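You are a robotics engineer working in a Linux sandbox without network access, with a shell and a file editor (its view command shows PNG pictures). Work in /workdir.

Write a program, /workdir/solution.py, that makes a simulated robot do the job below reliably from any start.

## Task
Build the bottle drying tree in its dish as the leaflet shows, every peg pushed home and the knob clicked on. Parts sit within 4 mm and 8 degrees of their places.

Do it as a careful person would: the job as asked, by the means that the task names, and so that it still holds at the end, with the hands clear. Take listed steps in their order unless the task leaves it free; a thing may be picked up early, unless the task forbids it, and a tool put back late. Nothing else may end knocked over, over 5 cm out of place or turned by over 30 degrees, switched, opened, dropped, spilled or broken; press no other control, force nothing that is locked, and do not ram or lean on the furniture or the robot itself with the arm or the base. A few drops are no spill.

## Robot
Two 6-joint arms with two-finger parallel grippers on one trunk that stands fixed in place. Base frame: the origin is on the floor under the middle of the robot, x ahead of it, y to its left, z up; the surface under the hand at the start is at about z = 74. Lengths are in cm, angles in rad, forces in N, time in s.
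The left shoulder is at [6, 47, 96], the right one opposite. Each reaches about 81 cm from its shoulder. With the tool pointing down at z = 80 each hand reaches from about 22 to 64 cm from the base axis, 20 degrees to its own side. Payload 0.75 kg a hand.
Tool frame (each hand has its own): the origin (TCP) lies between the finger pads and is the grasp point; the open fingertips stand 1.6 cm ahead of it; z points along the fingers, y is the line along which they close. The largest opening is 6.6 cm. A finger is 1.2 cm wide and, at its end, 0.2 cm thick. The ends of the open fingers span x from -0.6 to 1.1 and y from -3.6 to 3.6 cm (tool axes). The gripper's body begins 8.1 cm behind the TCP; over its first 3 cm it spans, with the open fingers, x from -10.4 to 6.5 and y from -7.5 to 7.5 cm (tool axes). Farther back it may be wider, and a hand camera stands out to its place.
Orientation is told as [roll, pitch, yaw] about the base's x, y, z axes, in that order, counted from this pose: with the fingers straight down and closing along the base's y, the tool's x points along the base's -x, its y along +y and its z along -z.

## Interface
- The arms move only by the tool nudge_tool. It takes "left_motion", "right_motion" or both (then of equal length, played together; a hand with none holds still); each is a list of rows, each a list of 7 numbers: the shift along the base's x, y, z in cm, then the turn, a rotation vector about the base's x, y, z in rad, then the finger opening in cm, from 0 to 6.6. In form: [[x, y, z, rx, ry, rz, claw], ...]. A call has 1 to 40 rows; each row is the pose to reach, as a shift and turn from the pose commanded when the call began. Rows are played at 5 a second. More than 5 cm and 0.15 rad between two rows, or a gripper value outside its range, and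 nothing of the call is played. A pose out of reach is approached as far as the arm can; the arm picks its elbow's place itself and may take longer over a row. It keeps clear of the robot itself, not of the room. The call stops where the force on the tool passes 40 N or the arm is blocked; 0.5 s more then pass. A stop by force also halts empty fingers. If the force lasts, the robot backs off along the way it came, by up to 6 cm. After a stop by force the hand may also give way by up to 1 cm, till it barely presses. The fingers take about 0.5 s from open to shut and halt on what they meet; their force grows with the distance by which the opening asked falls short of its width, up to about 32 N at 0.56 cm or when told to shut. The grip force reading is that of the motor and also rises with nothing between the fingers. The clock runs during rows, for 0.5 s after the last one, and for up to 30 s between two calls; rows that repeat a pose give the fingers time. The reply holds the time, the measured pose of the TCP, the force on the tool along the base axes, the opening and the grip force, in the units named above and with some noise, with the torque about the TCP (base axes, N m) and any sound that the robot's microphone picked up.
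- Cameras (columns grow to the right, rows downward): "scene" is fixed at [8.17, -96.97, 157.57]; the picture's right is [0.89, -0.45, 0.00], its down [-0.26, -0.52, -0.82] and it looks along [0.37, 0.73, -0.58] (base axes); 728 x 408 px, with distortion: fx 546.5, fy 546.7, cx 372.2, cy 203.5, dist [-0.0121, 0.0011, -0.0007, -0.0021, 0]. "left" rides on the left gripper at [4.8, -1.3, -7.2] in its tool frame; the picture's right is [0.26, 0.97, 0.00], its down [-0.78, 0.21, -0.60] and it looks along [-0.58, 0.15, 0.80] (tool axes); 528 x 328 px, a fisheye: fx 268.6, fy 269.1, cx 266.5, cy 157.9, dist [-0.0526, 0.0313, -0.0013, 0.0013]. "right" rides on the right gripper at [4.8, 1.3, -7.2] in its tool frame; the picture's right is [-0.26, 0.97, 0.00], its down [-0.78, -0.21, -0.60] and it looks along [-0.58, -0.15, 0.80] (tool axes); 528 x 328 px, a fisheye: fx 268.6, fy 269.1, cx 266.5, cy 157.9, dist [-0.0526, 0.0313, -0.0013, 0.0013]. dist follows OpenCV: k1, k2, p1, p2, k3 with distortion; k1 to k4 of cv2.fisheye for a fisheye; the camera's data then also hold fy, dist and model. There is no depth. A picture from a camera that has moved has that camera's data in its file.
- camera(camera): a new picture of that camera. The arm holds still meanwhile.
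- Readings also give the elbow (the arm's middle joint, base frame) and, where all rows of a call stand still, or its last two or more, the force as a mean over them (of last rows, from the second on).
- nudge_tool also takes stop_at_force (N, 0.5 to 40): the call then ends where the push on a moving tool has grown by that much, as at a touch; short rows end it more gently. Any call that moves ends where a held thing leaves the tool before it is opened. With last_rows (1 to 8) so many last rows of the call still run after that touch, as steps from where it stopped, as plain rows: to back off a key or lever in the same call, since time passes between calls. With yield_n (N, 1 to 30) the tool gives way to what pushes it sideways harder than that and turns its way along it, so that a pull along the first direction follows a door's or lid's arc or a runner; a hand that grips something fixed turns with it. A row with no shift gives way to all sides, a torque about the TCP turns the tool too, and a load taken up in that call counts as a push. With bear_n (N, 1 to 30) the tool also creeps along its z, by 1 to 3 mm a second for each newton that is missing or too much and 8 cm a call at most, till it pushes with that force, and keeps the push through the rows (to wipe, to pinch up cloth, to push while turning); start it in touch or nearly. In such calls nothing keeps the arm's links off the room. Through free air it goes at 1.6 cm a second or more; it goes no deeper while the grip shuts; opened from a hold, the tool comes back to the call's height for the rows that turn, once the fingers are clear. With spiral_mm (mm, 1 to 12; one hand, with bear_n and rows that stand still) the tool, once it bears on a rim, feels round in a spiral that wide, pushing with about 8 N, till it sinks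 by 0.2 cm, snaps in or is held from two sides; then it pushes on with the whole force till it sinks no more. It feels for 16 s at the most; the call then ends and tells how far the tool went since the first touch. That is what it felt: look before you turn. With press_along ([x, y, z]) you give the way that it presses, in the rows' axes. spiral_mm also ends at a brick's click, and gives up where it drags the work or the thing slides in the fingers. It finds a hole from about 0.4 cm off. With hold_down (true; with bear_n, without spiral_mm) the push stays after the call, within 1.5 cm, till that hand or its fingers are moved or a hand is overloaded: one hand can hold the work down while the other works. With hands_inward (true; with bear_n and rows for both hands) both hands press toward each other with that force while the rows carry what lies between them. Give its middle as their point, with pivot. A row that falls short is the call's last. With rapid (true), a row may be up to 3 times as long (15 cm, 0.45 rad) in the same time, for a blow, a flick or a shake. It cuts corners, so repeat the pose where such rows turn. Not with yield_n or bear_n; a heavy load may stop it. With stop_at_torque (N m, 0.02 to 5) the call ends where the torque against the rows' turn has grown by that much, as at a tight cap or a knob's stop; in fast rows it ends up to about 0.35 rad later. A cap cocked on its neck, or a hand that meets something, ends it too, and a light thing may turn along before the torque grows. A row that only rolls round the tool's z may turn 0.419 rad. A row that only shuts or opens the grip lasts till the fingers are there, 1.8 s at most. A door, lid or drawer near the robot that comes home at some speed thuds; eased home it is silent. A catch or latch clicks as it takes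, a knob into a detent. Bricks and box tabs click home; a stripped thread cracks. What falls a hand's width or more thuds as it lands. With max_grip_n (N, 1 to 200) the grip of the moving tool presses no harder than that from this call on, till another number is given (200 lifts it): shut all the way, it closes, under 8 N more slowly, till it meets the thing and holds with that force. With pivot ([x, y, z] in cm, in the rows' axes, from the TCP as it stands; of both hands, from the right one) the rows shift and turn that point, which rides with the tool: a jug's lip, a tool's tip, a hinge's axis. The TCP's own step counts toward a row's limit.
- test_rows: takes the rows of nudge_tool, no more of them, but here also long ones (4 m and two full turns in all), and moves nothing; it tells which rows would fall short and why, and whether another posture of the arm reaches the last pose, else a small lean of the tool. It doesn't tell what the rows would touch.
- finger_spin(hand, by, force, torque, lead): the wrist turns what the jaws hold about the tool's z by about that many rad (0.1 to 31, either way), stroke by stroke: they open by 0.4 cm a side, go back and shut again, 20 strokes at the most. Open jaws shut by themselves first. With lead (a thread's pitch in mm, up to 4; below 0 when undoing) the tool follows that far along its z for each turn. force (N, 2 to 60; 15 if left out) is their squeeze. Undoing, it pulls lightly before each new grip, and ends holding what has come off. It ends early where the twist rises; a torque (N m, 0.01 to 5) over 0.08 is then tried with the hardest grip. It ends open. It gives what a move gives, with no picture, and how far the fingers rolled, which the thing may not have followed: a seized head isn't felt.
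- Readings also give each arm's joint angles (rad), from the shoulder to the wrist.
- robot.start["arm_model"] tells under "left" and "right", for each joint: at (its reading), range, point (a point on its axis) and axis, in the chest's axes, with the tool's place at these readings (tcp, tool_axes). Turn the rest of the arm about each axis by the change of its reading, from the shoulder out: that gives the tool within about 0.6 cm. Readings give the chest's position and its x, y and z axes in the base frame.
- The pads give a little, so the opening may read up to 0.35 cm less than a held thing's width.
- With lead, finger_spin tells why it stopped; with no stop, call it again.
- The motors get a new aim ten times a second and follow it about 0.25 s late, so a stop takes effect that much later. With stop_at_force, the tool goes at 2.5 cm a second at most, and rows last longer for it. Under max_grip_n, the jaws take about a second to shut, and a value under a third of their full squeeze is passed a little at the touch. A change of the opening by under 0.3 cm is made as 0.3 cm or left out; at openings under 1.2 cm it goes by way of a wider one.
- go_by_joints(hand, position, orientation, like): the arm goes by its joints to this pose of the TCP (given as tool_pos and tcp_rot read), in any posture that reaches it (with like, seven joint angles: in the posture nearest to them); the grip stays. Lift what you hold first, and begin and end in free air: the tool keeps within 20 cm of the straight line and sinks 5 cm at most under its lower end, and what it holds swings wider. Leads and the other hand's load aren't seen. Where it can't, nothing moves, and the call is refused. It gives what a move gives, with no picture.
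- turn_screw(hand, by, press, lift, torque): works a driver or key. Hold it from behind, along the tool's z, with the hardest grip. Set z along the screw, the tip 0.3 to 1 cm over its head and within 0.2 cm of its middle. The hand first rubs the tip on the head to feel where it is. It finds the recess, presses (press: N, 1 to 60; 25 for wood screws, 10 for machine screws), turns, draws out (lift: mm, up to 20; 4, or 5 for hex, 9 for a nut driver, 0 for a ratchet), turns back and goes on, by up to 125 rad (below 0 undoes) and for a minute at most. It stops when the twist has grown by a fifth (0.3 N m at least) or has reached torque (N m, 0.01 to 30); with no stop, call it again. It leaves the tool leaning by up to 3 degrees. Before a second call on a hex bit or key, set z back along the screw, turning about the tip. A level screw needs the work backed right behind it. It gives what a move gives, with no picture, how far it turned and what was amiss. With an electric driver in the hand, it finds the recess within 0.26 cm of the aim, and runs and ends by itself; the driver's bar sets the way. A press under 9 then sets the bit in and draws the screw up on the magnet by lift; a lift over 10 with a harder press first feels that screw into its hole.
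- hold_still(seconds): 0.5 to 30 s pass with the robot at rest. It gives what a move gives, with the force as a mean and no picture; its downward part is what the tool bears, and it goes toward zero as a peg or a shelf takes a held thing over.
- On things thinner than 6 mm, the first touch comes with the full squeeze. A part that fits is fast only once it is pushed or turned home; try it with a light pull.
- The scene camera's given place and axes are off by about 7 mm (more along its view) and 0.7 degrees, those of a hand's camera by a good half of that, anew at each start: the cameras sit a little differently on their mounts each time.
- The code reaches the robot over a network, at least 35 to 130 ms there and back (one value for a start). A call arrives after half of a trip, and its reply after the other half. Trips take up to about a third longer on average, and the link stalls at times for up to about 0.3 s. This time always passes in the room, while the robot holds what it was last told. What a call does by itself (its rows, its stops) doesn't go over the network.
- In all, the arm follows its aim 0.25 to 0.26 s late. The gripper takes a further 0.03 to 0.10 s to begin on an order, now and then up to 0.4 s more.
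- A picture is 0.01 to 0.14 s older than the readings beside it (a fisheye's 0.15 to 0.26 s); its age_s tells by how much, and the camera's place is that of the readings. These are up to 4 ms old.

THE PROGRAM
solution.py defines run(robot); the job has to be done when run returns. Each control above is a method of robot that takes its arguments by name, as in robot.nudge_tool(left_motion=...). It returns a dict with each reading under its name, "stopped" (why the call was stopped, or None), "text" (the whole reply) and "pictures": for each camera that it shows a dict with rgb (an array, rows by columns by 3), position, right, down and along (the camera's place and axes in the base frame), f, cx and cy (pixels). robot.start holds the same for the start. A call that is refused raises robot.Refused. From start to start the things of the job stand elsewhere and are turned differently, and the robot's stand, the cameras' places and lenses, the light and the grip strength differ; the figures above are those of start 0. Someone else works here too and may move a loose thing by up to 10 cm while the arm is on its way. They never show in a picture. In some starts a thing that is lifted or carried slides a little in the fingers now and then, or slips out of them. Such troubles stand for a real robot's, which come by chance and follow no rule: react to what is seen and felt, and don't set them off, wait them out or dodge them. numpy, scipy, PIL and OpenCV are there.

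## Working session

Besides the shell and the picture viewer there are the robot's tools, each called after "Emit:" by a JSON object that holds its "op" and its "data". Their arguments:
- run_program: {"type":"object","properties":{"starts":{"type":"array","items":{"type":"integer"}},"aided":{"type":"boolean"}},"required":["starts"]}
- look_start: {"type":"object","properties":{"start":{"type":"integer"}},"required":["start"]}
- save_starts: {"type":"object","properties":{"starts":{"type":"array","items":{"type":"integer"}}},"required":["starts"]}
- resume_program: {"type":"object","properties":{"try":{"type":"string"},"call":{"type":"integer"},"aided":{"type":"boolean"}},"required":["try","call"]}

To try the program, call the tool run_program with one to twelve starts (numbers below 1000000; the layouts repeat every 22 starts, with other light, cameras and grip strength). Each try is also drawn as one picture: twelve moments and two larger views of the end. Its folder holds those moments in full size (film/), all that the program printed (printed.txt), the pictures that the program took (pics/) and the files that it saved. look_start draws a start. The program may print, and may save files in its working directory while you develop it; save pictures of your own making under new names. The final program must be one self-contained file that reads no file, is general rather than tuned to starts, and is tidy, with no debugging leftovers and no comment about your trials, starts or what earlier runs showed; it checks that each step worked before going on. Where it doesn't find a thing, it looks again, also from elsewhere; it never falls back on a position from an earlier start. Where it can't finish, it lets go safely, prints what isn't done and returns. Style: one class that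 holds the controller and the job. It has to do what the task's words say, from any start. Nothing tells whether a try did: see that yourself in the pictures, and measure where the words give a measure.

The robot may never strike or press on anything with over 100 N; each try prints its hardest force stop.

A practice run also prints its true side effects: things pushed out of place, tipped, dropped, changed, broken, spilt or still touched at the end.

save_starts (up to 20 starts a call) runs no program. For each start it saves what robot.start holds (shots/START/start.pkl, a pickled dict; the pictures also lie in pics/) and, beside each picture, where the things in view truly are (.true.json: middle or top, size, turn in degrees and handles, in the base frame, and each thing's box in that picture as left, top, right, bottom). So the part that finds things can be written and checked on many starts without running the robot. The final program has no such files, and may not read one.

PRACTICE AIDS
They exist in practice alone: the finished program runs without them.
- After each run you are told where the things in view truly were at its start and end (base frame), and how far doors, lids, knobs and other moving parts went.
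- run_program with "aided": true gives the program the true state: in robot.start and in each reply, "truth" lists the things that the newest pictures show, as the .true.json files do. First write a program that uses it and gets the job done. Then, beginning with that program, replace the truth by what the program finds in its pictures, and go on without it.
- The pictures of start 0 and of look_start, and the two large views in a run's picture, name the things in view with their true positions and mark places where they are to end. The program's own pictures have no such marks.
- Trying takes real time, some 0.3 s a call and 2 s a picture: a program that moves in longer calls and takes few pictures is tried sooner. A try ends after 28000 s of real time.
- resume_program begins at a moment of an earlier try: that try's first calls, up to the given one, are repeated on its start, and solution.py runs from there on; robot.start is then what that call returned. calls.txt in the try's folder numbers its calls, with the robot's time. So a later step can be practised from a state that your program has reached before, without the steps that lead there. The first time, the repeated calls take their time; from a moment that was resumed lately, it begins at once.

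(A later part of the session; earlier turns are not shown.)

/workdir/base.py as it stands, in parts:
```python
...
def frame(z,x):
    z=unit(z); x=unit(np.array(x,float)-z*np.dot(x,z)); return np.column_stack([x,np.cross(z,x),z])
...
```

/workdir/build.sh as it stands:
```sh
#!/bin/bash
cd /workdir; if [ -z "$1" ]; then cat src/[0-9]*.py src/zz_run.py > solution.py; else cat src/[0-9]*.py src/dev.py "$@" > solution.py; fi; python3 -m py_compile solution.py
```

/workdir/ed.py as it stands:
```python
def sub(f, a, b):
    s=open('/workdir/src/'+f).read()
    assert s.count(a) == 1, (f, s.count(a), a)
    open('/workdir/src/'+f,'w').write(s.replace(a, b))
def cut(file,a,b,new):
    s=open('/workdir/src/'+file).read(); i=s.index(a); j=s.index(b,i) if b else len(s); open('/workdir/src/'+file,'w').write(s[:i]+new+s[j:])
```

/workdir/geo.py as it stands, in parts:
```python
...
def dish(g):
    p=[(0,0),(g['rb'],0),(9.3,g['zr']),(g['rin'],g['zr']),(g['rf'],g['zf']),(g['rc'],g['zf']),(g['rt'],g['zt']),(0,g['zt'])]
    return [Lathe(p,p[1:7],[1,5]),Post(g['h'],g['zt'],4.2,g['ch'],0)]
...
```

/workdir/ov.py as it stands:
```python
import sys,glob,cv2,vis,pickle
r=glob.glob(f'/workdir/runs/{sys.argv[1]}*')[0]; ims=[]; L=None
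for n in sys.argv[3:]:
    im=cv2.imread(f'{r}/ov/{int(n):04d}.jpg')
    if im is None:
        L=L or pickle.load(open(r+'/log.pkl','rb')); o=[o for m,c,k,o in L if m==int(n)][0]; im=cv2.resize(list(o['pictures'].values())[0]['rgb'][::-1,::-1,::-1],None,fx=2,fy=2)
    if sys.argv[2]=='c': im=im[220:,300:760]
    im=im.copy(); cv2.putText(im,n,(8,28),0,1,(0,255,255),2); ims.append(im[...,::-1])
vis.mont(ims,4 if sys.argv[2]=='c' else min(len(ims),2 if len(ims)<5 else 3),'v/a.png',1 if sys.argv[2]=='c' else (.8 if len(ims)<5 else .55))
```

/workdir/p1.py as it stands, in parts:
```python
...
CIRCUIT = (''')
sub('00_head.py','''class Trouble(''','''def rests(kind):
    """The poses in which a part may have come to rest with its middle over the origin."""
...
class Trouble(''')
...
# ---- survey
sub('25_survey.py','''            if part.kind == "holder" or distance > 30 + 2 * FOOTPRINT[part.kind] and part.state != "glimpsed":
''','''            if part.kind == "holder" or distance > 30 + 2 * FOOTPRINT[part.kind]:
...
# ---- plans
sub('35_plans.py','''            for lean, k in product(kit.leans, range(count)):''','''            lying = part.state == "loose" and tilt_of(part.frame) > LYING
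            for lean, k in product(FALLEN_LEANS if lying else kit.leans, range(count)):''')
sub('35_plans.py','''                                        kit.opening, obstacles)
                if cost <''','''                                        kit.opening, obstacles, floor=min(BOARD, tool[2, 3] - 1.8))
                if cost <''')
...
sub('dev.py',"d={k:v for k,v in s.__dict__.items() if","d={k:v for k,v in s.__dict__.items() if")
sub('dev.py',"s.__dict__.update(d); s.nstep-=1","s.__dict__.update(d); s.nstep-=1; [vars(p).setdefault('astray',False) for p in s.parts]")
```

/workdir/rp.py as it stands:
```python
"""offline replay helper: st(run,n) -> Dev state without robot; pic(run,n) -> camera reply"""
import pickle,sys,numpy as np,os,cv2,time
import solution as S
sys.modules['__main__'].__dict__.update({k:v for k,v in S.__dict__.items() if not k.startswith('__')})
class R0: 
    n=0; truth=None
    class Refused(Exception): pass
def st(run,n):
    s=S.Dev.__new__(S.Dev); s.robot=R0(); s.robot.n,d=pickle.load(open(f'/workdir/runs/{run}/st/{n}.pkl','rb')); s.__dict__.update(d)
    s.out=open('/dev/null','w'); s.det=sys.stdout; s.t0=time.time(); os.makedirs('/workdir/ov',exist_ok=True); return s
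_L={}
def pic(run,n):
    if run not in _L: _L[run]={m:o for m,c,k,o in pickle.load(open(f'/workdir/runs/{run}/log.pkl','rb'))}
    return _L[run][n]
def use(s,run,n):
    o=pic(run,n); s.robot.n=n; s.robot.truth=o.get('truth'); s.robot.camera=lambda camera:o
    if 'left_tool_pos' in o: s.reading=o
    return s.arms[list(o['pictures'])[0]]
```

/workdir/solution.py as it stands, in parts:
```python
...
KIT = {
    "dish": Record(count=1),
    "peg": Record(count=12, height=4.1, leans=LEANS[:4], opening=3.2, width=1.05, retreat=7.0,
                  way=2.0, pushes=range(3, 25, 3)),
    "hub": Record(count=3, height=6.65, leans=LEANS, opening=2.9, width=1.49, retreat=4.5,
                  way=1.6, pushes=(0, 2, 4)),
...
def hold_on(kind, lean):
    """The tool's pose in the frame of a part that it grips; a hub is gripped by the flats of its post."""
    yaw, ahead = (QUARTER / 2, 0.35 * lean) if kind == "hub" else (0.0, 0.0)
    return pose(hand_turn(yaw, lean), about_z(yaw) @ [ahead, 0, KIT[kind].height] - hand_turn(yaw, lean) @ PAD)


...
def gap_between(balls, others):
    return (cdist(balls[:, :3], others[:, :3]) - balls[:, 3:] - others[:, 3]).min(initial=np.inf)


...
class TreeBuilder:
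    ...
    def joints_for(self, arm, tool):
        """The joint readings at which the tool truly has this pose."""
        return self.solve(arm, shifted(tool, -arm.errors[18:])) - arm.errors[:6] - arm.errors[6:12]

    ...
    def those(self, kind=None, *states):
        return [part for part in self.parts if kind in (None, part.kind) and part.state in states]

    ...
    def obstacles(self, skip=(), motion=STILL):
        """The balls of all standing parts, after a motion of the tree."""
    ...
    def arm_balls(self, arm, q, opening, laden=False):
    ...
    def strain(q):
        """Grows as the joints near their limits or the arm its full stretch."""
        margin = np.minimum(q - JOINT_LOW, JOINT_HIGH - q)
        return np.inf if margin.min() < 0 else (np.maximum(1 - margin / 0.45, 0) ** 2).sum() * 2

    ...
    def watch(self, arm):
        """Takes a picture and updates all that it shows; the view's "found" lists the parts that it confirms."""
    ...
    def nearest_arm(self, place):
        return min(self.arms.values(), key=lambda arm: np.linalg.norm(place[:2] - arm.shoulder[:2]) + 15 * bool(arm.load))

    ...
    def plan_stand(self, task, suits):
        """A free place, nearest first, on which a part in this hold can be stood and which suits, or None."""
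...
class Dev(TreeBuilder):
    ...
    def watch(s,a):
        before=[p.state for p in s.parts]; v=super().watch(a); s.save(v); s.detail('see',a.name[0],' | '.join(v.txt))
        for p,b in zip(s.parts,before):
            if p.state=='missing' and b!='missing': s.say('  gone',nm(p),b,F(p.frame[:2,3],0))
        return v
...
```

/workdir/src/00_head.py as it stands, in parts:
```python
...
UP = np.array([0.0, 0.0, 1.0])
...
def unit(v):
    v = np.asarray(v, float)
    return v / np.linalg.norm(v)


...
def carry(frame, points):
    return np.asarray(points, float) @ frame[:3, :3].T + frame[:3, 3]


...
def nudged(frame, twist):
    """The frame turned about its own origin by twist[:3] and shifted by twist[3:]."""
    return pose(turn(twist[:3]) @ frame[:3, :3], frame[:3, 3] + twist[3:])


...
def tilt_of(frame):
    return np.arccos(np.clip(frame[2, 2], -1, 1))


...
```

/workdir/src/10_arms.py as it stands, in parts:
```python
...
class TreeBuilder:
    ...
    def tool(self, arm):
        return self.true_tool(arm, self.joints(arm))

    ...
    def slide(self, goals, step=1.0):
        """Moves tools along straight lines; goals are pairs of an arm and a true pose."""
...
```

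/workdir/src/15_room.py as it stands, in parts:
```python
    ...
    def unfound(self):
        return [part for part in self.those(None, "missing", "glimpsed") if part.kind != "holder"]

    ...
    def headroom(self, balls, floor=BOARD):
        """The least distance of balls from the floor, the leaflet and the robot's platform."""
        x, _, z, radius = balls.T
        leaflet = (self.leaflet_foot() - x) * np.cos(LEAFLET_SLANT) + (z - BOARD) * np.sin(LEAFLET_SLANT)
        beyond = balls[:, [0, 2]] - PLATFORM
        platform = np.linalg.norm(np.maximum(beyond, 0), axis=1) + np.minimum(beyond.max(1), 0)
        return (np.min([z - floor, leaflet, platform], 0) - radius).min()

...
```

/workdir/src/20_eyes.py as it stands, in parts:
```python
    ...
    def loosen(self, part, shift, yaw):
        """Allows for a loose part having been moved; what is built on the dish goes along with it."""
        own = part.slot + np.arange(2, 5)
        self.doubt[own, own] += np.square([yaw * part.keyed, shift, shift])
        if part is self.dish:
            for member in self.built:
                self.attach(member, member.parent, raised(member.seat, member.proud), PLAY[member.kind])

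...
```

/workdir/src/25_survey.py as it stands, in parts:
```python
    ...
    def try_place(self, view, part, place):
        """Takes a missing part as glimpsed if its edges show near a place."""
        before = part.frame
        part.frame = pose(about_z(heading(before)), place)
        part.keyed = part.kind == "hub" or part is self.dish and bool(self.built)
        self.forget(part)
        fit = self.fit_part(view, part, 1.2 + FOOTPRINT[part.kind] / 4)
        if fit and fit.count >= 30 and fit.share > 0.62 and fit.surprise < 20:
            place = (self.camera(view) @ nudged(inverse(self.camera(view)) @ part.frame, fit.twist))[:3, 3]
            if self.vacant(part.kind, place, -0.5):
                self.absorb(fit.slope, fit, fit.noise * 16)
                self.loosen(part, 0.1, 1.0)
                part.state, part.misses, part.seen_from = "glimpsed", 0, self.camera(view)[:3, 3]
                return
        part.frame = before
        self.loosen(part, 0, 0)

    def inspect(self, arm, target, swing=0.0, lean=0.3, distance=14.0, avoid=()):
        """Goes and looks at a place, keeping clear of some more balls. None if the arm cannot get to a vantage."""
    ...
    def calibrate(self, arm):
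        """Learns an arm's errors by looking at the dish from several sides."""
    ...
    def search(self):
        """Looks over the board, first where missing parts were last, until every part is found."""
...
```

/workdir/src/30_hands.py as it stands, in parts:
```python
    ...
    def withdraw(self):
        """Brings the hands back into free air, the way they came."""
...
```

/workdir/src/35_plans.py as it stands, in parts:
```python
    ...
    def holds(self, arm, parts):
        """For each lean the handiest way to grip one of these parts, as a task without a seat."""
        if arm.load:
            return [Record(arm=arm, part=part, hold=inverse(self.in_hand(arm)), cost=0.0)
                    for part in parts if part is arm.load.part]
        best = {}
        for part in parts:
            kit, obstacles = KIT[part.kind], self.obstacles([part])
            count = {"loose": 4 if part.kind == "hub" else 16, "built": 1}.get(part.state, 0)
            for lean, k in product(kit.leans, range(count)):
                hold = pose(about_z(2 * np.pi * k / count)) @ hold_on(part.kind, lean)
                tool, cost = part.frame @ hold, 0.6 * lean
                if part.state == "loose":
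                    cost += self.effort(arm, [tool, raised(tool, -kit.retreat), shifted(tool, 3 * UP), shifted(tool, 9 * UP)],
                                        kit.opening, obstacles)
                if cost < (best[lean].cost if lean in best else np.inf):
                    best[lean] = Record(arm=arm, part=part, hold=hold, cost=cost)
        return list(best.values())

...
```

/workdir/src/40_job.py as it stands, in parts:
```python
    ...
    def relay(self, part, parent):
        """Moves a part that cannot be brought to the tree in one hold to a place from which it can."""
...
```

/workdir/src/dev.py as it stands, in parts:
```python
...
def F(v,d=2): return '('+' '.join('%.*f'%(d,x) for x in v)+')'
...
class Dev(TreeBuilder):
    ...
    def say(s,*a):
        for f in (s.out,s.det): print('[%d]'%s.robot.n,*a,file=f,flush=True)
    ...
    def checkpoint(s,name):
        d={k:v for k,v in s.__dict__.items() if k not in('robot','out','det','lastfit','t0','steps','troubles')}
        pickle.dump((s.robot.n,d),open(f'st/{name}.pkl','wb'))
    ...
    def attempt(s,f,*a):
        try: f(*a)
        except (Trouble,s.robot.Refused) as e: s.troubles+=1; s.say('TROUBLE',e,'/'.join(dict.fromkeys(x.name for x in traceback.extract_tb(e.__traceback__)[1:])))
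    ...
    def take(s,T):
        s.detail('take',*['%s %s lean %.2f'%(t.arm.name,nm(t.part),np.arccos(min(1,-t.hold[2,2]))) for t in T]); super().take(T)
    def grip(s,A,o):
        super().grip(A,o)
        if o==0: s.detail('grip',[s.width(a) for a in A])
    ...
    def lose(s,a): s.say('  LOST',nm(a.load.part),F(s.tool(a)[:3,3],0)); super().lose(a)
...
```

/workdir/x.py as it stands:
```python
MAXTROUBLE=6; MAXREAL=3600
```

```bash
cd /workdir && cp old/src_029/* src/ && sed -i "s/^sub('00_head.py','''class Trouble(/sub('10_arms.py','''class Trouble(/" p1.py && python3 p1.py && sed -i 's/s.__dict__.update(d)$/s.__dict__.update(d); [vars(p).setdefault("astray",False) for p in s.parts]/' rp.py && ./build.sh x.py && grep -n "clearance" src/*.py
cat > t.py <<'E'
from rp import *
from solution import *
os.chdir('/workdir')
run='029_start0'
s=st(run,84); cup=s.those('cup','missing')[0]; cup.astray=True
s.arm_balls=lambda *a,**k:np.array([[0,0,0,1.]])
for n in (62,64,95,99,105,107,111,115):
    a=use(s,run,n); s.reading=dict(s.reading); s.reading[a.name+'_width']=6.6
    t=time.time(); s.watch(a); print(n,cup.state,carry(cup.frame,2.4*UP),np.degrees(tilt_of(cup.frame)),'%.1fs'%(time.time()-t))
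E
python3 t.py 2>&1 | sed 's/dish0[^|]*|//; s/hub1[^|]*|//g' | cut -c1-200
```

```text
[62]   see r  hub13 n126 sh0.91 r0.0 su0 d0.00 T(-0.4 -0.0 -0.0)y-0
62 missing [0.  0.  2.4] 0.0 0.2s
[64]   see r 
64 missing [0.  0.  2.4] 0.0 0.2s
[95]   see r dish0 n378 sh0.91 r0.0 su3 d0.01 T(-0.4 0.1 -0.1)y-0
95 missing [0.  0.  2.4] 0.0 0.2s
[99]   see r  -cup16(32 -13) n201 sh0.42 su3 | +cup16(33 -13)t0.4 n201 sh0.88 su5
99 glimpsed [ 32.14 -12.46  77.01] 21.09441674723672 1.7s
[105]   see l  hub15 n157 sh0.98 r0.0 su0 d0.00 T(-0.5 0.2 -0.0)y-0
105 glimpsed [ 32.14 -12.46  77.01] 21.091678758710614 0.1s
[107]   see r 
107 glimpsed [ 32.14 -12.46  77.01] 21.091678758710614 0.0s
[111]   see r dish0 n107 sh0.94 r0.0 su0 d0.00 T(-0.4 0.1 -0.1)y-0
111 glimpsed [ 32.14 -12.46  77.  ] 21.09676059403712 0.1s
[115]   see r  cup16 n105 sh0.97 r1.0 su2 d0.50  | hub13 n86 sh0.84 r0.0 su0 d0.00 T(-0.4 0.0 -0.0)y-0
115 loose [ 32.19 -12.26  76.55] 20.668203825690597 0.1s
```

```bash
cd /workdir && cat > p2.py <<'E'
from ed import sub,cut
sub('25_survey.py','''                return
        part.frame = before
''','''                return
        part.frame = before
        self.loosen(part, 0, 0)
''')
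sub('35_plans.py','''                if part.state == "loose":
                    cost +=''','''                if lying and tool[2, 2] > -0.76:
                    continue
                if part.state == "loose":
                    cost +=''')
sub('35_plans.py','tool[2, 3] - 1.8','tool[2, 3] - 2.2')
E
python3 p2.py; cat > x1.py <<'E'
MAXTROUBLE=99
def truth(s,kind):
    return [(F(t['centre'],1),t['tilt']) for t in s.robot.truth or [] if t['name'].split()[-1]==kind and (t['tilt']>3 or kind in('cup','knob'))]
def job(s):
    rng=np.random.default_rng(int(abs(s.reading['left_tool_pos'][0])*100))
    for a in s.arms.values():
        if not a.calibrated: s.calibrate(a)
    s.search()
    if s.unfound(): s.search()
    for kind in ('peg','hub','knob','cup','peg','hub'):
        s.checkpoint('%d'%s.robot.n)
        try:
            T=[t for a in s.arms.values() for t in s.holds(a,[p for p in s.those(kind,'loose') if tilt_of(p.frame)<LYING])]
            t=min(T,key=lambda t:t.cost+rng.uniform(0,.5)); a=t.arm; p=t.part
            s.take([t]); s.withdraw()
            to=unit((s.dish.frame[:3,3]-s.tool(a)[:3,3])*[1,1,0]); h=rng.uniform(1,7)
            s.slide([(a,nudged(s.tool(a),np.r_[rng.normal(0,.12,2),0,to*(4 if kind=='peg' else 0)+UP*(h+6*(kind=='peg'))]))])
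            s.grip([a],4.5); s.lose(a); s.say('DROP',kind,'h %.1f'%h); s.robot.hold_still(seconds=1.5)
        except Trouble as e: s.say('setup trouble',e); s.attempt(s.withdraw); continue
        for k in range(4):
            s.checkpoint('%d'%s.robot.n); s.attempt(s.withdraw)
            if not all(x.sought for x in s.unfound()): s.search()
            s.say(' state',p.state,F(p.frame[:3,3],1),'tilt %.0f'%np.degrees(tilt_of(p.frame)),truth(s,kind))
            if a.load: s.attempt(s.set_aside,a); continue
            if p.state!='loose' or tilt_of(p.frame)<LYING: break
            def f():
                if not s.relay(p,lambda *_:True): raise Trouble('no relay')
                s.attempt(s.expect,[a],[p])
            n=s.robot.n; s.attempt(f)
            if n==s.robot.n: break
        if p.state=='missing': p.kind='holder'
E
./build.sh x1.py
```

```text
(no output)
```

Emit:
{"op": "run_program", "data": {"starts": [12,14,16,18], "aided": true}}

```text
start 12: the program ran to its end; ended at 371 s after 206 calls; force stops 0; side effects: tree hub3 is still touched; picture: runs/030_start12/film.png
truly, at the start (base frame, cm): bottle tree dish middle [42.0, 1.0, 77.1], turned -89.0 degrees; bottle tree hub middle [45.9, 20.3, 78.5], turned 11.0 degrees; bottle peg middle [30.7, 29.4, 79.1], turned -89.0 degrees; bottle peg middle [39.2, 29.5, 79.1], turned -89.0 degrees; bottle peg middle [47.7, 29.5, 79.1], turned -89.0 degrees; bottle peg middle [30.7, 35.4, 79.1], turned -89.0 degrees; bottle tree hub middle [25.4, -16.0, 78.5], turned -43.0 degrees; bottle peg middle [39.2, 35.5, 79.1], turned -89.0 degrees; bottle peg middle [47.7, 35.5, 79.1], turned -89.0 degrees; bottle peg middle [31.2, -27.6, 79.1], turned -89.0 degrees; bottle peg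 middle [39.7, -27.5, 79.1], turned -89.0 degrees; bottle tree hub middle [25.7, -4.4, 78.5], turned 79.0 degrees; bottle peg middle [48.2, -27.5, 79.1], turned -89.0 degrees; bottle peg middle [31.3, -33.6, 79.1], turned -89.0 degrees; bottle peg middle [39.8, -33.5, 79.1], turned -89.0 degrees; bottle peg middle [48.3, -33.5, 79.1], turned -89.0 degrees
truly, at the end (base frame, cm): bottle tree dish middle [42.0, 1.0, 77.1], turned -89.0 degrees; bottle tree hub middle [40.0, 23.8, 78.5], turned 11.0 degrees; bottle peg middle [30.7, 29.4, 79.1], turned -89.0 degrees; bottle peg middle [39.2, 29.5, 79.1], turned -89.0 degrees; bottle peg middle [47.7, 29.5, 79.1], turned -89.0 degrees; bottle peg middle [30.7, 35.4, 79.1], turned -89.0 degrees; bottle tree hub middle [25.4, -16.0, 78.5], turned -43.0 degrees; bottle peg middle [39.2, 35.5, 79.1], turned -89.0 degrees; bottle peg middle [47.7, 35.5, 79.1], turned -89.0 degrees; bottle peg middle [31.2, -27.6, 79.1], turned -89.0 degrees; bottle peg middle [39.7, -23.6, 79.1], turned -93.0 degrees; bottle tree hub middle [20.1, -10.8, 76.7], turned 147.0 degrees; bottle peg middle [46.9, -19.3, 75.8], turned 168.0 degrees; bottle peg middle [31.3, -33.6, 79.1], turned -89.0 degrees; bottle peg middle [39.8, -33.5, 79.1], turned -89.0 degrees; bottle peg middle [48.3, -33.5, 79.1], turned -89.0 degrees

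start 14: the program ran to its end; ended at 526 s after 303 calls; force stops 0; side effects: tree cup is still touched; picture: runs/030_start14/film.png
truly, at the start (base frame, cm): bottle tree dish middle [41.6, -4.1, 77.1], turned -90.0 degrees; bottle tree hub middle [46.3, 13.4, 78.5], turned -90.0 degrees; bottle peg middle [30.8, 24.5, 79.1], turned -90.0 degrees; bottle peg middle [39.3, 24.4, 79.1], turned -90.0 degrees; bottle peg middle [47.8, 24.4, 79.1], turned -90.0 degrees; bottle peg middle [30.9, 30.5, 79.1], turned -90.0 degrees; bottle tree hub middle [46.0, -21.6, 78.5], turned -90.0 degrees; bottle peg middle [39.4, 30.4, 79.1], turned -90.0 degrees; bottle peg middle [47.9, 30.4, 79.1], turned -90.0 degrees; bottle peg middle [30.4, -32.5, 79.1], turned -90.0 degrees; bottle peg middle [38.9, -32.6, 79.1], turned -90.0 degrees; bottle tree hub middle [35.6, 15.0, 78.5], turned -170.0 degrees; bottle peg middle [47.4, -32.6, 79.1], turned -90.0 degrees; bottle peg middle [30.4, -38.5, 79.1], turned -90.0 degrees; bottle peg middle [38.9, -38.6, 79.1], turned -90.0 degrees; bottle peg middle [47.4, -38.6, 79.1], turned -90.0 degrees
truly, at the end (base frame, cm): bottle tree dish middle [41.6, -4.1, 77.1], turned -90.0 degrees; bottle tree hub middle [46.3, 13.4, 78.5], turned -90.0 degrees; bottle peg middle [30.8, 24.5, 79.1], turned -90.0 degrees; bottle peg middle [39.3, 24.4, 79.1], turned -90.0 degrees; bottle peg middle [47.8, 24.4, 79.1], turned -90.0 degrees; bottle peg middle [30.9, 30.5, 79.1], turned -90.0 degrees; bottle tree hub middle [35.2, -17.9, 78.5], turned 89.0 degrees; bottle peg middle [39.4, 30.4, 79.1], turned -90.0 degrees; bottle peg middle [47.9, 30.4, 79.1], turned -90.0 degrees; bottle peg middle [30.4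, -32.5, 79.1], turned -90.0 degrees; bottle peg middle [42.4, -28.6, 75.8], turned -147.0 degrees; bottle tree hub middle [36.0, 9.7, 78.5], turned -46.0 degrees; bottle peg middle [47.4, -32.6, 79.1], turned -90.0 degrees; bottle peg middle [30.4, -38.5, 79.1], turned -90.0 degrees; bottle peg middle [38.9, -38.6, 79.1], turned -90.0 degrees; bottle peg middle [47.4, -38.6, 79.1], turned -90.0 degrees

start 16: the program ran to its end; ended at 670 s after 390 calls; force stops 0; side effects: tree cup on the floor; picture: runs/030_start16/film.png
truly, at the start (base frame, cm): bottle tree dish middle [51.9, -11.1, 77.1], turned -90.0 degrees; bottle tree hub middle [56.3, 6.4, 78.5], turned -90.0 degrees; bottle peg middle [40.7, 17.3, 79.1], turned -90.0 degrees; bottle peg middle [49.2, 17.4, 79.1], turned -90.0 degrees; bottle peg middle [57.7, 17.5, 79.1], turned -90.0 degrees; bottle peg middle [40.7, 23.3, 79.1], turned -90.0 degrees; bottle tree hub middle [56.7, -32.4, 78.5], turned 106.0 degrees; bottle peg middle [49.2, 23.4, 79.1], turned -90.0 degrees; bottle peg middle [57.7, 23.5, 79.1], turned -90.0 degrees; bottle peg middle [41.2, -39.7, 79.1], turned -90.0 degrees; bottle peg middle [49.7, -39.6, 79.1], turned -90.0 degrees; bottle tree hub middle [46.5, 4.7, 78.5], turned 11.0 degrees; bottle peg middle [58.2, -39.5, 79.1], turned -90.0 degrees; bottle peg middle [41.2, -45.7, 79.1], turned -90.0 degrees; bottle peg middle [49.7, -45.6, 79.1], turned -90.0 degrees; bottle peg middle [58.2, -45.5, 79.1], turned -90.0 degrees
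truly, at the end (base frame, cm): bottle tree dish middle [51.9, -11.1, 77.1], turned -90.0 degrees; bottle tree hub middle [56.3, 6.4, 78.5], turned -90.0 degrees; bottle peg middle [40.7, 17.3, 79.1], turned -90.0 degrees; bottle peg middle [53.4, 14.0, 75.8], turned -68.0 degrees; bottle peg middle [57.7, 17.5, 79.1], turned -90.0 degrees; bottle peg middle [40.7, 23.3, 79.1], turned -90.0 degrees; bottle tree hub middle [39.1, -7.2, 78.5], turned 136.0 degrees; bottle peg middle [55.5, 17.8, 76.4], turned 8.0 degrees; bottle peg middle [57.7, 23.5, 79.1], turned -90.0 degrees; bottle peg middle [41.2, -39.7, 79.1], turned -90.0 degrees; bottle peg middle [49.7, -39.6, 79.1], turned -90.0 degrees; bottle tree hub middle [46.5, 4.7, 78.5], turned 11.0 degrees; bottle peg middle [58.2, -39.5, 79.1], turned -90.0 degrees; bottle peg middle [41.2, -45.7, 79.1], turned -90.0 degrees; bottle peg middle [49.7, -45.6, 79.1], turned -90.0 degrees; bottle peg middle [58.2, -45.5, 79.1], turned -90.0 degrees

start 18: the program ran to its end; ended at 435 s after 253 calls; force stops 0; side effects: tree hub2 on the floor; picture: runs/030_start18/film.png
truly, at the start (base frame, cm): bottle tree dish middle [51.9, -10.1, 77.1], turned -91.0 degrees; bottle tree hub middle [51.0, 7.7, 78.5], turned 83.0 degrees; bottle peg middle [41.3, 18.6, 79.1], turned -91.0 degrees; bottle peg middle [49.8, 18.4, 79.1], turned -91.0 degrees; bottle peg middle [58.3, 18.3, 79.1], turned -91.0 degrees; bottle peg middle [41.4, 24.6, 79.1], turned -91.0 degrees; bottle tree hub middle [56.1, -27.7, 78.5], turned -91.0 degrees; bottle peg middle [49.9, 24.4, 79.1], turned -91.0 degrees; bottle peg middle [58.4, 24.3, 79.1], turned -91.0 degrees; bottle peg middle [40.4, -38.4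, 79.1], turned -91.0 degrees; bottle peg middle [48.9, -38.6, 79.1], turned -91.0 degrees; bottle tree hub middle [37.9, 10.1, 78.5], turned 45.0 degrees; bottle peg middle [57.4, -38.7, 79.1], turned -91.0 degrees; bottle peg middle [40.4, -44.4, 79.1], turned -91.0 degrees; bottle peg middle [48.9, -44.6, 79.1], turned -91.0 degrees; bottle peg middle [57.4, -44.7, 79.1], turned -91.0 degrees
truly, at the end (base frame, cm): bottle tree dish middle [51.9, -10.1, 77.1], turned -91.0 degrees; bottle tree hub middle [51.0, 7.7, 78.5], turned 83.0 degrees; bottle peg middle [41.3, 18.6, 79.1], turned -91.0 degrees; bottle peg middle [49.8, 18.4, 79.1], turned -91.0 degrees; bottle peg middle [58.3, 18.3, 79.1], turned -91.0 degrees; bottle peg middle [41.4, 24.6, 79.1], turned -91.0 degrees; bottle tree hub middle [44.9, -3.8, 2.4], turned 55.0 degrees; bottle peg middle [49.9, 24.4, 79.1], turned -91.0 degrees; bottle peg middle [58.4, 24.3, 79.1], turned -91.0 degrees; bottle peg middle [40.4, -38.4, 79.1], turned -91.0 degrees; bottle peg middle [45.6, -37.3, 75.8], turned -8.0 degrees; bottle tree hub middle [37.9, 10.1, 78.5], turned 45.0 degrees; bottle peg middle [57.4, -38.7, 79.1], turned -91.0 degrees; bottle peg middle [40.4, -44.4, 79.1], turned -91.0 degrees; bottle peg middle [44.6, -42.2, 75.8], turned 75.0 degrees; bottle peg middle [57.4, -44.7, 79.1], turned -91.0 degrees
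```

```bash
cd /workdir && for k in 12 14 16 18; do echo "== $k"; cut -c1-190 runs/030_start$k/dev.txt | sed 's/dish0.*//'; done
```

```text
== 12
[46] search: unfound [] 
[58]   !! None thud
[58]   LOST peg1 (48 -23 90)
[58] DROP peg h 1.1
[67] search: unfound [] 
[67]  state loose (48.0 -22.5 76.1) tilt 94 [('(46.9 -19.3 75.8)', 93)]
[67] TROUBLE no relay f
[79]   LOST hub13 (26 -4 91)
[79] DROP hub h 5.8
[93]   gone hub13 glimpsed (22 -6)
[123] search: unfound ['hub13'] 
[123]  state missing (22.2 -5.9 79.4) tilt 120 [('(20.0 -10.8 76.7)', 87)]
[135]   LOST knob17 (28 9 83)
[135] DROP knob h 2.0
[140] search: unfound [] 
[140]  state loose (28.7 7.5 76.0) tilt 74 []
[151] put_down knob17 (32 -8)
[164] TROUBLE the knob is not where it was expect
[168] search: unfound [] 
[168]  state loose (32.3 -8.6 75.4) tilt 0 []
[180]   LOST cup16 (40 -17 86)
[180] DROP cup h 2.6
[185] search: unfound [] 
[185]  state loose (40.3 -17.4 74.6) tilt 0 []
[197]   !! None thud
[197]   LOST peg2 (41 -23 92)
[197] DROP peg h 2.7
[202] search: unfound [] 
[202]  state loose (40.3 -23.2 75.0) tilt 0 [('(46.9 -19.3 75.8)', 93)]
[205] setup trouble the hub is not where it was
[206] END t=371 real 629 {'hub': 3, 'peg': 12, 'cup': 1, 'knob': 1} pegs 0 proud max -9.00 z(76.7 78.5 78.5) true yaws -89 dish moved 0.0 0
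== 14
[75] search: unfound ['peg12', 'cup16'] 
[94] search: unfound [] 
[106]   !! None thud
[106]   LOST peg7 (40 -28 90)
[106] DROP peg h 1.1
[111] search: unfound [] 
[111]  state loose (40.6 -28.1 75.0) tilt 0 []
[123]   LOST hub14 (36 16 92)
[123] DROP hub h 6.1
[128] search: unfound [] 
[128]  state loose (33.3 13.4 76.5) tilt 63 [('(31.1 10.1 78.0)', 65)]
[138] put_down hub14 (36 11)
[150]  state loose (36.3 10.5 75.1) tilt 0 []
[162]   LOST knob17 (25 7 83)
[162] DROP knob h 2.4
[167] search: unfound [] 
[167]  state loose (28.4 17.3 75.6) tilt 71 []
[177] put_down knob17 (28 11)
[189]  state loose (28.3 10.8 75.1) tilt 0 []
[202]   LOST cup16 (22 -4 87)
[202] DROP cup h 5.1
[241] search: unfound ['cup16'] 
[241]  state missing (22.2 -4.4 75.0) tilt 0 []
[253]   !! None thud
[253]   LOST peg7 (41 -24 92)
[253] DROP peg h 2.6
[262] search: unfound [] 
[262]  state loose (41.7 -24.6 75.3) tilt 90 [('(42.4 -28.6 75.8)', 93)]
[262] TROUBLE no relay f
[274]   !! None thud
[274]   LOST hub13 (47 -21 92)
[274] DROP hub h 6.8
[281] search: unfound [] 
[281]  state loose (45.6 -18.0 76.6) tilt 64 [('(42.2 -16.6 78.0)', 65)]
[291] put_down hub13 (36 -17)
[303]  state loose (36.2 -17.3 75.1) tilt 0 []
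[303] END t=526 real 761 {'hub': 3, 'peg': 12, 'cup': 1, 'knob': 1} pegs 0 proud max -9.00 z(78.5 78.5 78.5) true yaws -90 dish moved 0.0 0
== 16
[79] search: unfound ['cup16'] 
[115] search: unfound ['cup16'] 
[127]   !! None thud
[127]   LOST peg3 (49 14 91)
[127] DROP peg h 2.2
[168] search: unfound ['cup16'] 
[168]  state loose (49.0 13.8 76.0) tilt 93 [('(52.6 15.4 75.8)', 93)]
[168] TROUBLE no relay f
[180]   !! None thud
[180]   LOST hub14 (57 -32 91)
[180] DROP hub h 6.6
[205] search: unfound [] 
[205]  state loose (58.8 -34.1 76.6) tilt 64 [('(61.2 -36.2 78.0)', 65)]
[215] put_down hub14 (38 -5)
[227]  state loose (37.4 -5.0 75.0) tilt 0 []
[239]   LOST knob17 (36 -43 83)
[239] DROP knob h 2.1
[244] search: unfound [] 
[244]  state loose (35.8 -43.2 76.1) tilt 75 []
[244] TROUBLE no relay f
[256]   !! None thud, thud
[256]   LOST cup16 (31 -13 89)
[256] DROP cup h 6.9
[295] search: unfound ['cup16'] 
[295]  state missing (31.5 -13.1 75.0) tilt 0 []
[307]   !! None thud
[307]   LOST peg4 (50 20 92)
[307] DROP peg h 3.3
[312]   gone peg3 loose (49 14)
[342]   gone peg3 glimpsed (45 -42)
[350]   gone peg3 glimpsed (24 -14)
[358] search: unfound ['peg3'] 
[358]  state loose (50.3 12.0 75.7) tilt 84 [('(53.4 14.0 75.8)', 93), ('(55.5 17.8 76.4)', 79)]
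[358] TROUBLE no relay f
[370]   LOST hub14 (37 -5 88)
[370] DROP hub h 3.4
[390] search: unfound [] 
[390]  state loose (39.1 -7.1 74.9) tilt 0 []
[390] END t=669 real 940 {'hub': 3, 'peg': 12, 'cup': 1, 'knob': 1} pegs 0 proud max -9.00 z(78.5 78.5 78.5) true yaws -90 dish moved 0.0 0
== 18
[40] search: unfound [] 
[52]   !! None thud
[52]   LOST peg1 (49 -34 96)
[52] DROP peg h 6.8
[59] search: unfound [] 
[59]  state loose (47.3 -33.5 75.8) tilt 96 [('(47.0 -37.6 75.8)', 93)]
[59] TROUBLE no relay f
[71]   !! None thud
[71]   LOST hub13 (56 -27 92)
[71] DROP hub h 6.8
[76] search: unfound [] 
[76]  state loose (53.0 -26.5 76.6) tilt 64 [('(50.4 -25.3 78.0)', 65)]
[86] put_down hub13 (37 -4)
[98]  state loose (37.4 -3.7 75.1) tilt 0 []
[110]   LOST knob17 (43 -23 85)
[110] DROP knob h 4.2
[119] search: unfound [] 
[119]  state loose (37.6 -23.8 76.4) tilt 85 []
[122]   gone cup16 loose (36 -19)
[122] TROUBLE the knob is not where it was f/relay/take/expect
[165] search: unfound ['knob17'] 
[165]  state missing (37.6 -23.8 76.4) tilt 85 []
[177]   LOST cup16 (36 -19 86)
[177] DROP cup h 3.3
[182] search: unfound [] 
[182]  state loose (35.8 -17.7 74.5) tilt 0 []
[194]   !! None thud
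[194]   LOST peg2 (49 -41 92)
[194] DROP peg h 2.9
[201] search: unfound [] 
[201]  state loose (46.0 -33.2 75.9) tilt 100 [('(45.6 -37.3 75.8)', 93), ('(44.6 -42.2 75.8)', 93)]
[201] TROUBLE no relay f
[210]   got r hub13 off (-0.05 0.05 0.34) (-0 -0 -0) w 1.5
[213]   LOST hub13 (37 -4 92)
[213] DROP hub h 6.2
[253] search: unfound ['hub13'] 
[253]  state missing (37.2 -3.5 75.0) tilt 0 []
[253] END t=434 real 558 {'hub': 3, 'peg': 12, 'cup': 1, 'knob': 1} pegs 0 proud max -9.00 z(78.5 78.5 77.4) true yaws -91 dish moved 0.0 0
```

```bash
cd /workdir && cat > t.py <<'E'
from rp import *
from solution import *
import glob
for run,n in (('030_start12',67),('030_start14',262),('030_start16',168),('030_start18',59),('030_start16',244)):
    s=st(run,n)
    p=(s.lying('knob') if n==244 else s.lying('peg'))[0]
    print(run,p.frame[:3,3],p.frame[:3,2],p.frame[:3,0])
    for a in s.arms.values():
        H=s.holds(a,[p]); print(' ',a.name,[(round(float(np.arccos(-t.hold[2,2])),2),round(float(t.cost),1),s.plan_stand(t,lambda *_:True) is not None) for t in H])
    a=s.nearest_arm(p.frame[:3,3]); ob=s.obstacles([p])
    for lean in (1.0,1.15,1.3,1.45):
        tool=p.frame@hold_on(p.kind,lean); q=s.joints_for(a,tool); b=s.arm_balls(a,q,KIT[p.kind].opening)
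        print('   ',lean,tool[2,2].round(2),s.strain(q),'%.2f %.2f'%(gap_between(b,ob),s.headroom(b,min(75,tool[2,3]-2.2))),q)
E
python3 t.py; grep -E "cup16" runs/030_start16/det.txt | awk -F'[][]' '$2<206' | sed 's/dish0[^|]*|//; s/hub1[^|]*|//g; s/[-+X]peg[^|]*|//g; s/[-+X]*knob[^|]*|*//g' | cut -c1-170 | head -30
```

```text
030_start12 [ 48.05 -22.45  76.09] [-0.15  0.99 -0.08] [ 0.02 -0.08 -1.  ]
  left []
  right [(1.45, 2.7, False)]
    1.0 -0.8 1.6947672153119373 -0.74 0.72 [ 0.8   1.12  0.85 -0.52  1.65 -0.81]
    1.15 -0.88 0.8677269129606578 -0.27 0.62 [ 0.76  1.02  1.   -0.42  1.49 -0.82]
    1.3 -0.94 0.43394069082450243 0.14 0.54 [ 0.72  0.93  1.13 -0.32  1.34 -0.87]
    1.45 -0.98 0.18990626766823934 0.37 0.48 [ 0.67  0.86  1.24 -0.2   1.2  -0.94]
030_start14 [ 41.65 -24.61  75.32] [ 0.57 -0.82  0.01] [ 0.   -0.01 -1.  ]
  left []
  right []
    1.0 -0.84 0.0016993851979465048 -1.86 0.73 [0.18 0.73 1.63 0.64 1.18 0.78]
    1.15 -0.92 0.0 -1.57 0.64 [0.24 0.68 1.68 0.52 1.07 0.89]
    1.3 -0.97 0.0 -1.42 0.57 [0.3  0.63 1.72 0.38 0.97 1.04]
    1.45 -0.99 0.0 0.05 0.54 [0.37 0.6  1.76 0.21 0.9  1.22]
030_start16 [49.04 13.84 76.01] [ 0.9   0.44 -0.05] [-0.04 -0.02 -1.  ]
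  left [(1.45, 4.5, False)]
  right []
    1.0 -0.82 inf -0.84 0.94 [0.38 1.42 0.2  0.6  1.92 0.93]
    1.15 -0.89 inf -0.58 0.72 [0.42 1.4  0.2  0.48 1.84 0.94]
    1.3 -0.95 inf 0.39 0.61 [0.45 1.24 0.47 0.36 1.63 0.92]
    1.45 -0.99 1.7766890515214075 0.66 0.56 [0.5  1.09 0.75 0.25 1.41 0.94]
030_start18 [ 47.32 -33.45  75.84] [-0.01 -0.99 -0.11] [ 0.03  0.11 -0.99]
  left []
  right []
    1.0 -0.78 0.0 -1.59 0.81 [-0.09  0.67  1.85  0.91  0.9   0.8 ]
    1.15 -0.86 0.0 -1.28 0.70 [-0.03  0.62  1.86  0.77  0.8   0.97]
    1.3 -0.93 0.0 -1.29 0.61 [0.04 0.59 1.86 0.57 0.73 1.18]
    1.45 -0.97 0.0 -1.27 0.55 [0.11 0.57 1.85 0.34 0.69 1.43]
030_start16 [ 35.77 -43.21  76.06] [ 0.89 -0.36  0.27] [ 0.25 -0.08 -0.96]
  left []
  right []
    1.0 -0.95 0.0 -1.68 0.74 [0.02 0.47 2.   0.14 0.93 0.31]
    1.15 -0.99 0.0 -1.56 0.77 [0.05 0.4  2.12 0.09 0.75 0.37]
    1.3 -1.0 0.0247883827128785 -1.72 0.81 [0.09 0.33 2.23 0.01 0.56 0.47]
    1.45 -0.99 0.5520590201632815 -0.96 0.75 [ 0.13  0.28  2.33 -0.16  0.37  0.67]
[11]   see l  + + -       -cup16(35 -12) n141 sh0.45 su3
[24]   see l        -cup16(33 -8) n104 sh0.00 su1 |   
[26]   see l        -cup16(32 -9) n57 sh0.63 su1 |    
[28]   see l     -cup16(32 -8) n100 sh0.72 su1 |    
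[33]   see l          -cup16(33 -12) n202 sh0.50 su1 |   
[35]   see l      -cup16(33 -12) n194 sh0.52 su1 | 
[39]   see l     -cup16(32 -11) n154 sh0.58 su0 |   
[41]   see l     -cup16(32 -10) n195 sh0.54 su1 |    
[43]   see l     -cup16(31 -11) n125 sh0.50 su1 |   
[45]   see r      -cup16(33 -13) n100 sh0.48 su1 |      
[61]   see r  -cup16(32 -14) n202 sh0.48 su3
[71]   see r -cup16(32 -14) n199 sh0.44 su1
[75]   see r  -cup16(32 -14) n178 sh0.51 su3
[79]   see r -cup16(32 -16) n128 sh0.51 su1
[79] search: unfound ['cup16'] dish0(52 -11) hub13(56 7) hub14(57 -33) hub15(47 5) 
[81]   see r   -cup16(33 -13) n90 sh0.53 su0 | -cup16(30 -6)t1.4 n148 sh0.00 su0
[85]   see r  -cup16(32 -13) n200 sh0.00 su4 | -cup16(33 -14)t0.4 n199 sh0.00 su7
[93]   see l  -cup16(32 -12) n202 sh0.45 su0
[95]   see r  -cup16(32 -17) n127 sh0.52 su1
[105]   see l -cup16(32 -11) n157 sh0.53 su0
[107]   see l    -cup16(33 -12) n194 sh0.45 su1
[109]   see r -cup16(32 -14) n200 sh0.51 su1
[111]   see l -cup16(30 -8) n189 sh0.53 su6
[113]   see r -cup16(32 -16) n127 sh0.49 su1
[115] search: unfound ['cup16'] dish0(52 -11) hub13(56 7) hub14(57 -33) hub15(47 5) 
[130]   see l       -cup16(32 -11) n200 sh0.45 su2
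[136]   see l -cup16(32 -10) n149 sh0.62 su0
[146]   see l -cup16(31 -11) n109 sh0.56 su1 | -cup16(33 -14) n110 sh0.54 su0
[158]   see r  -cup16(32 -13) n200 sh0.00 su2 | -cup16(33 -14)t0.4 n197 sh0.00 su6
[160]   see r -cup16(32 -14) n200 sh0.45 su1
```

```bash
cd /workdir && rm -f v/a.png; python3 ov.py 030_start16 f 85 158 ; grep -E "cup16|peg12" runs/030_start14/det.txt | awk -F'[][]' '$2<95' | sed 's/dish0[^|]*|//; s/hub1[^|]*|//g; s/[-+X]*knob[^|]*|*//g; s/-peg12[^|]*sh0.[0-5][^|]*|*//g' | cut -c1-170 | grep -E "cup|peg"| head -30
```

```text
[20]   see l   + +peg1(40 31) n132 sh0.87 su0 | +peg2(42 25) n140 sh0.89 su1 | +peg3(32 25) n34 sh1.00 su0 | +peg4(47 31) n106 sh0.88 su0 | -peg5(21 1) n100 sh0.45 su0 | 
[27]   see l     -peg6(21 11) n146 sh0.00 su4 | -peg6(60 -14) n103 sh0.42 su3 | -cup16(23 -3) n117 sh0.41 su3
[41]   see l   -peg7(58 1) n104 sh0.00 su3 | -cup16(23 -4) n160 sh0.36 su0
[45]   see l -peg7(19 3) n88 sh0.32 su1 | -peg7(47 32) n51 sh0.80 su0 | -peg7(52 24) n53 sh0.58 su2 | -cup16(23 -0) n92 sh0.66 su1
[53]   see r   -peg7(59 -7) n105 sh0.00 su1 | -peg7(60 -23) n102 sh0.22 su0 | -cup16(24 -6) n199 sh0.41 su0
[55]   see r  -peg7(57 -22) n26 sh0.54 su0 | +peg7(40 -32) n94 sh0.79 su1 | -peg8(57 -19) n78 sh0.00 su1 | -peg8(57 -16) n106 sh0.40 su1 | +peg8(33 -32) n106 sh0.85 su0 |
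[59]   see r  -peg10(36 -38) n130 sh0.49 su2 | -peg10(55 -18) n33 sh0.33 su1 | -peg10(56 -9) n103 sh0.00 su1 | -peg10(22 -22) n124 sh0.44 su2 | -peg10(57 -24) n103 sh0.38
[63]   see r -peg10(36 -32) n66 sh0.64 su1 | -peg10(44 -32) n52 sh0.60 su2 | -peg10(42 -32) n42 sh0.86 su0 | -peg10(44 -39) n52 sh0.77 su1 | +peg10(33 -38) n105 sh0.84 su
[69]   see r -peg11(53 -19) n56 sh0.39 su1 | -peg11(57 -8) n103 sh0.00 su1 | -peg11(58 -23) n103 sh0.17 su0 | -cup16(23 -6) n199 sh0.46 su0
[71]   see r  +peg11(49 -38) n104 sh0.85 su1 | -peg12(50 -30) n106 sh0.62 su0 | 
[73]   see r   -peg12(42 -31) n18 sh1.00 su0
[75] search: unfound ['peg12', 'cup16'] dish0(43 -3) hub13(47 -21) hub14(36 16) hub15(47 14) 
[77]   see r   -peg12(42 -38) n29 sh0.86 su0 | +peg12(48 -32) n105 sh0.86 su0
[83]   see r  -cup16(23 -6) n83 sh0.47 su0 | -cup16(22 -5)t0.4 n76 sh0.55 su1
[85]   see l    -cup16(23 -3) n138 sh0.41 su1
[91]   see l   -cup16(23 -4) n194 sh0.43 su0 | +cup16(24 -3)t0.4 n196 sh0.77 su3
[94]   see r  cup16 n242 sh0.85 r1.0 su5 d0.67  | 
[94] search: unfound [] dish0(43 -3) hub13(47 -21) hub14(36 16) hub15(47 14) cup16(24 -4) 
```

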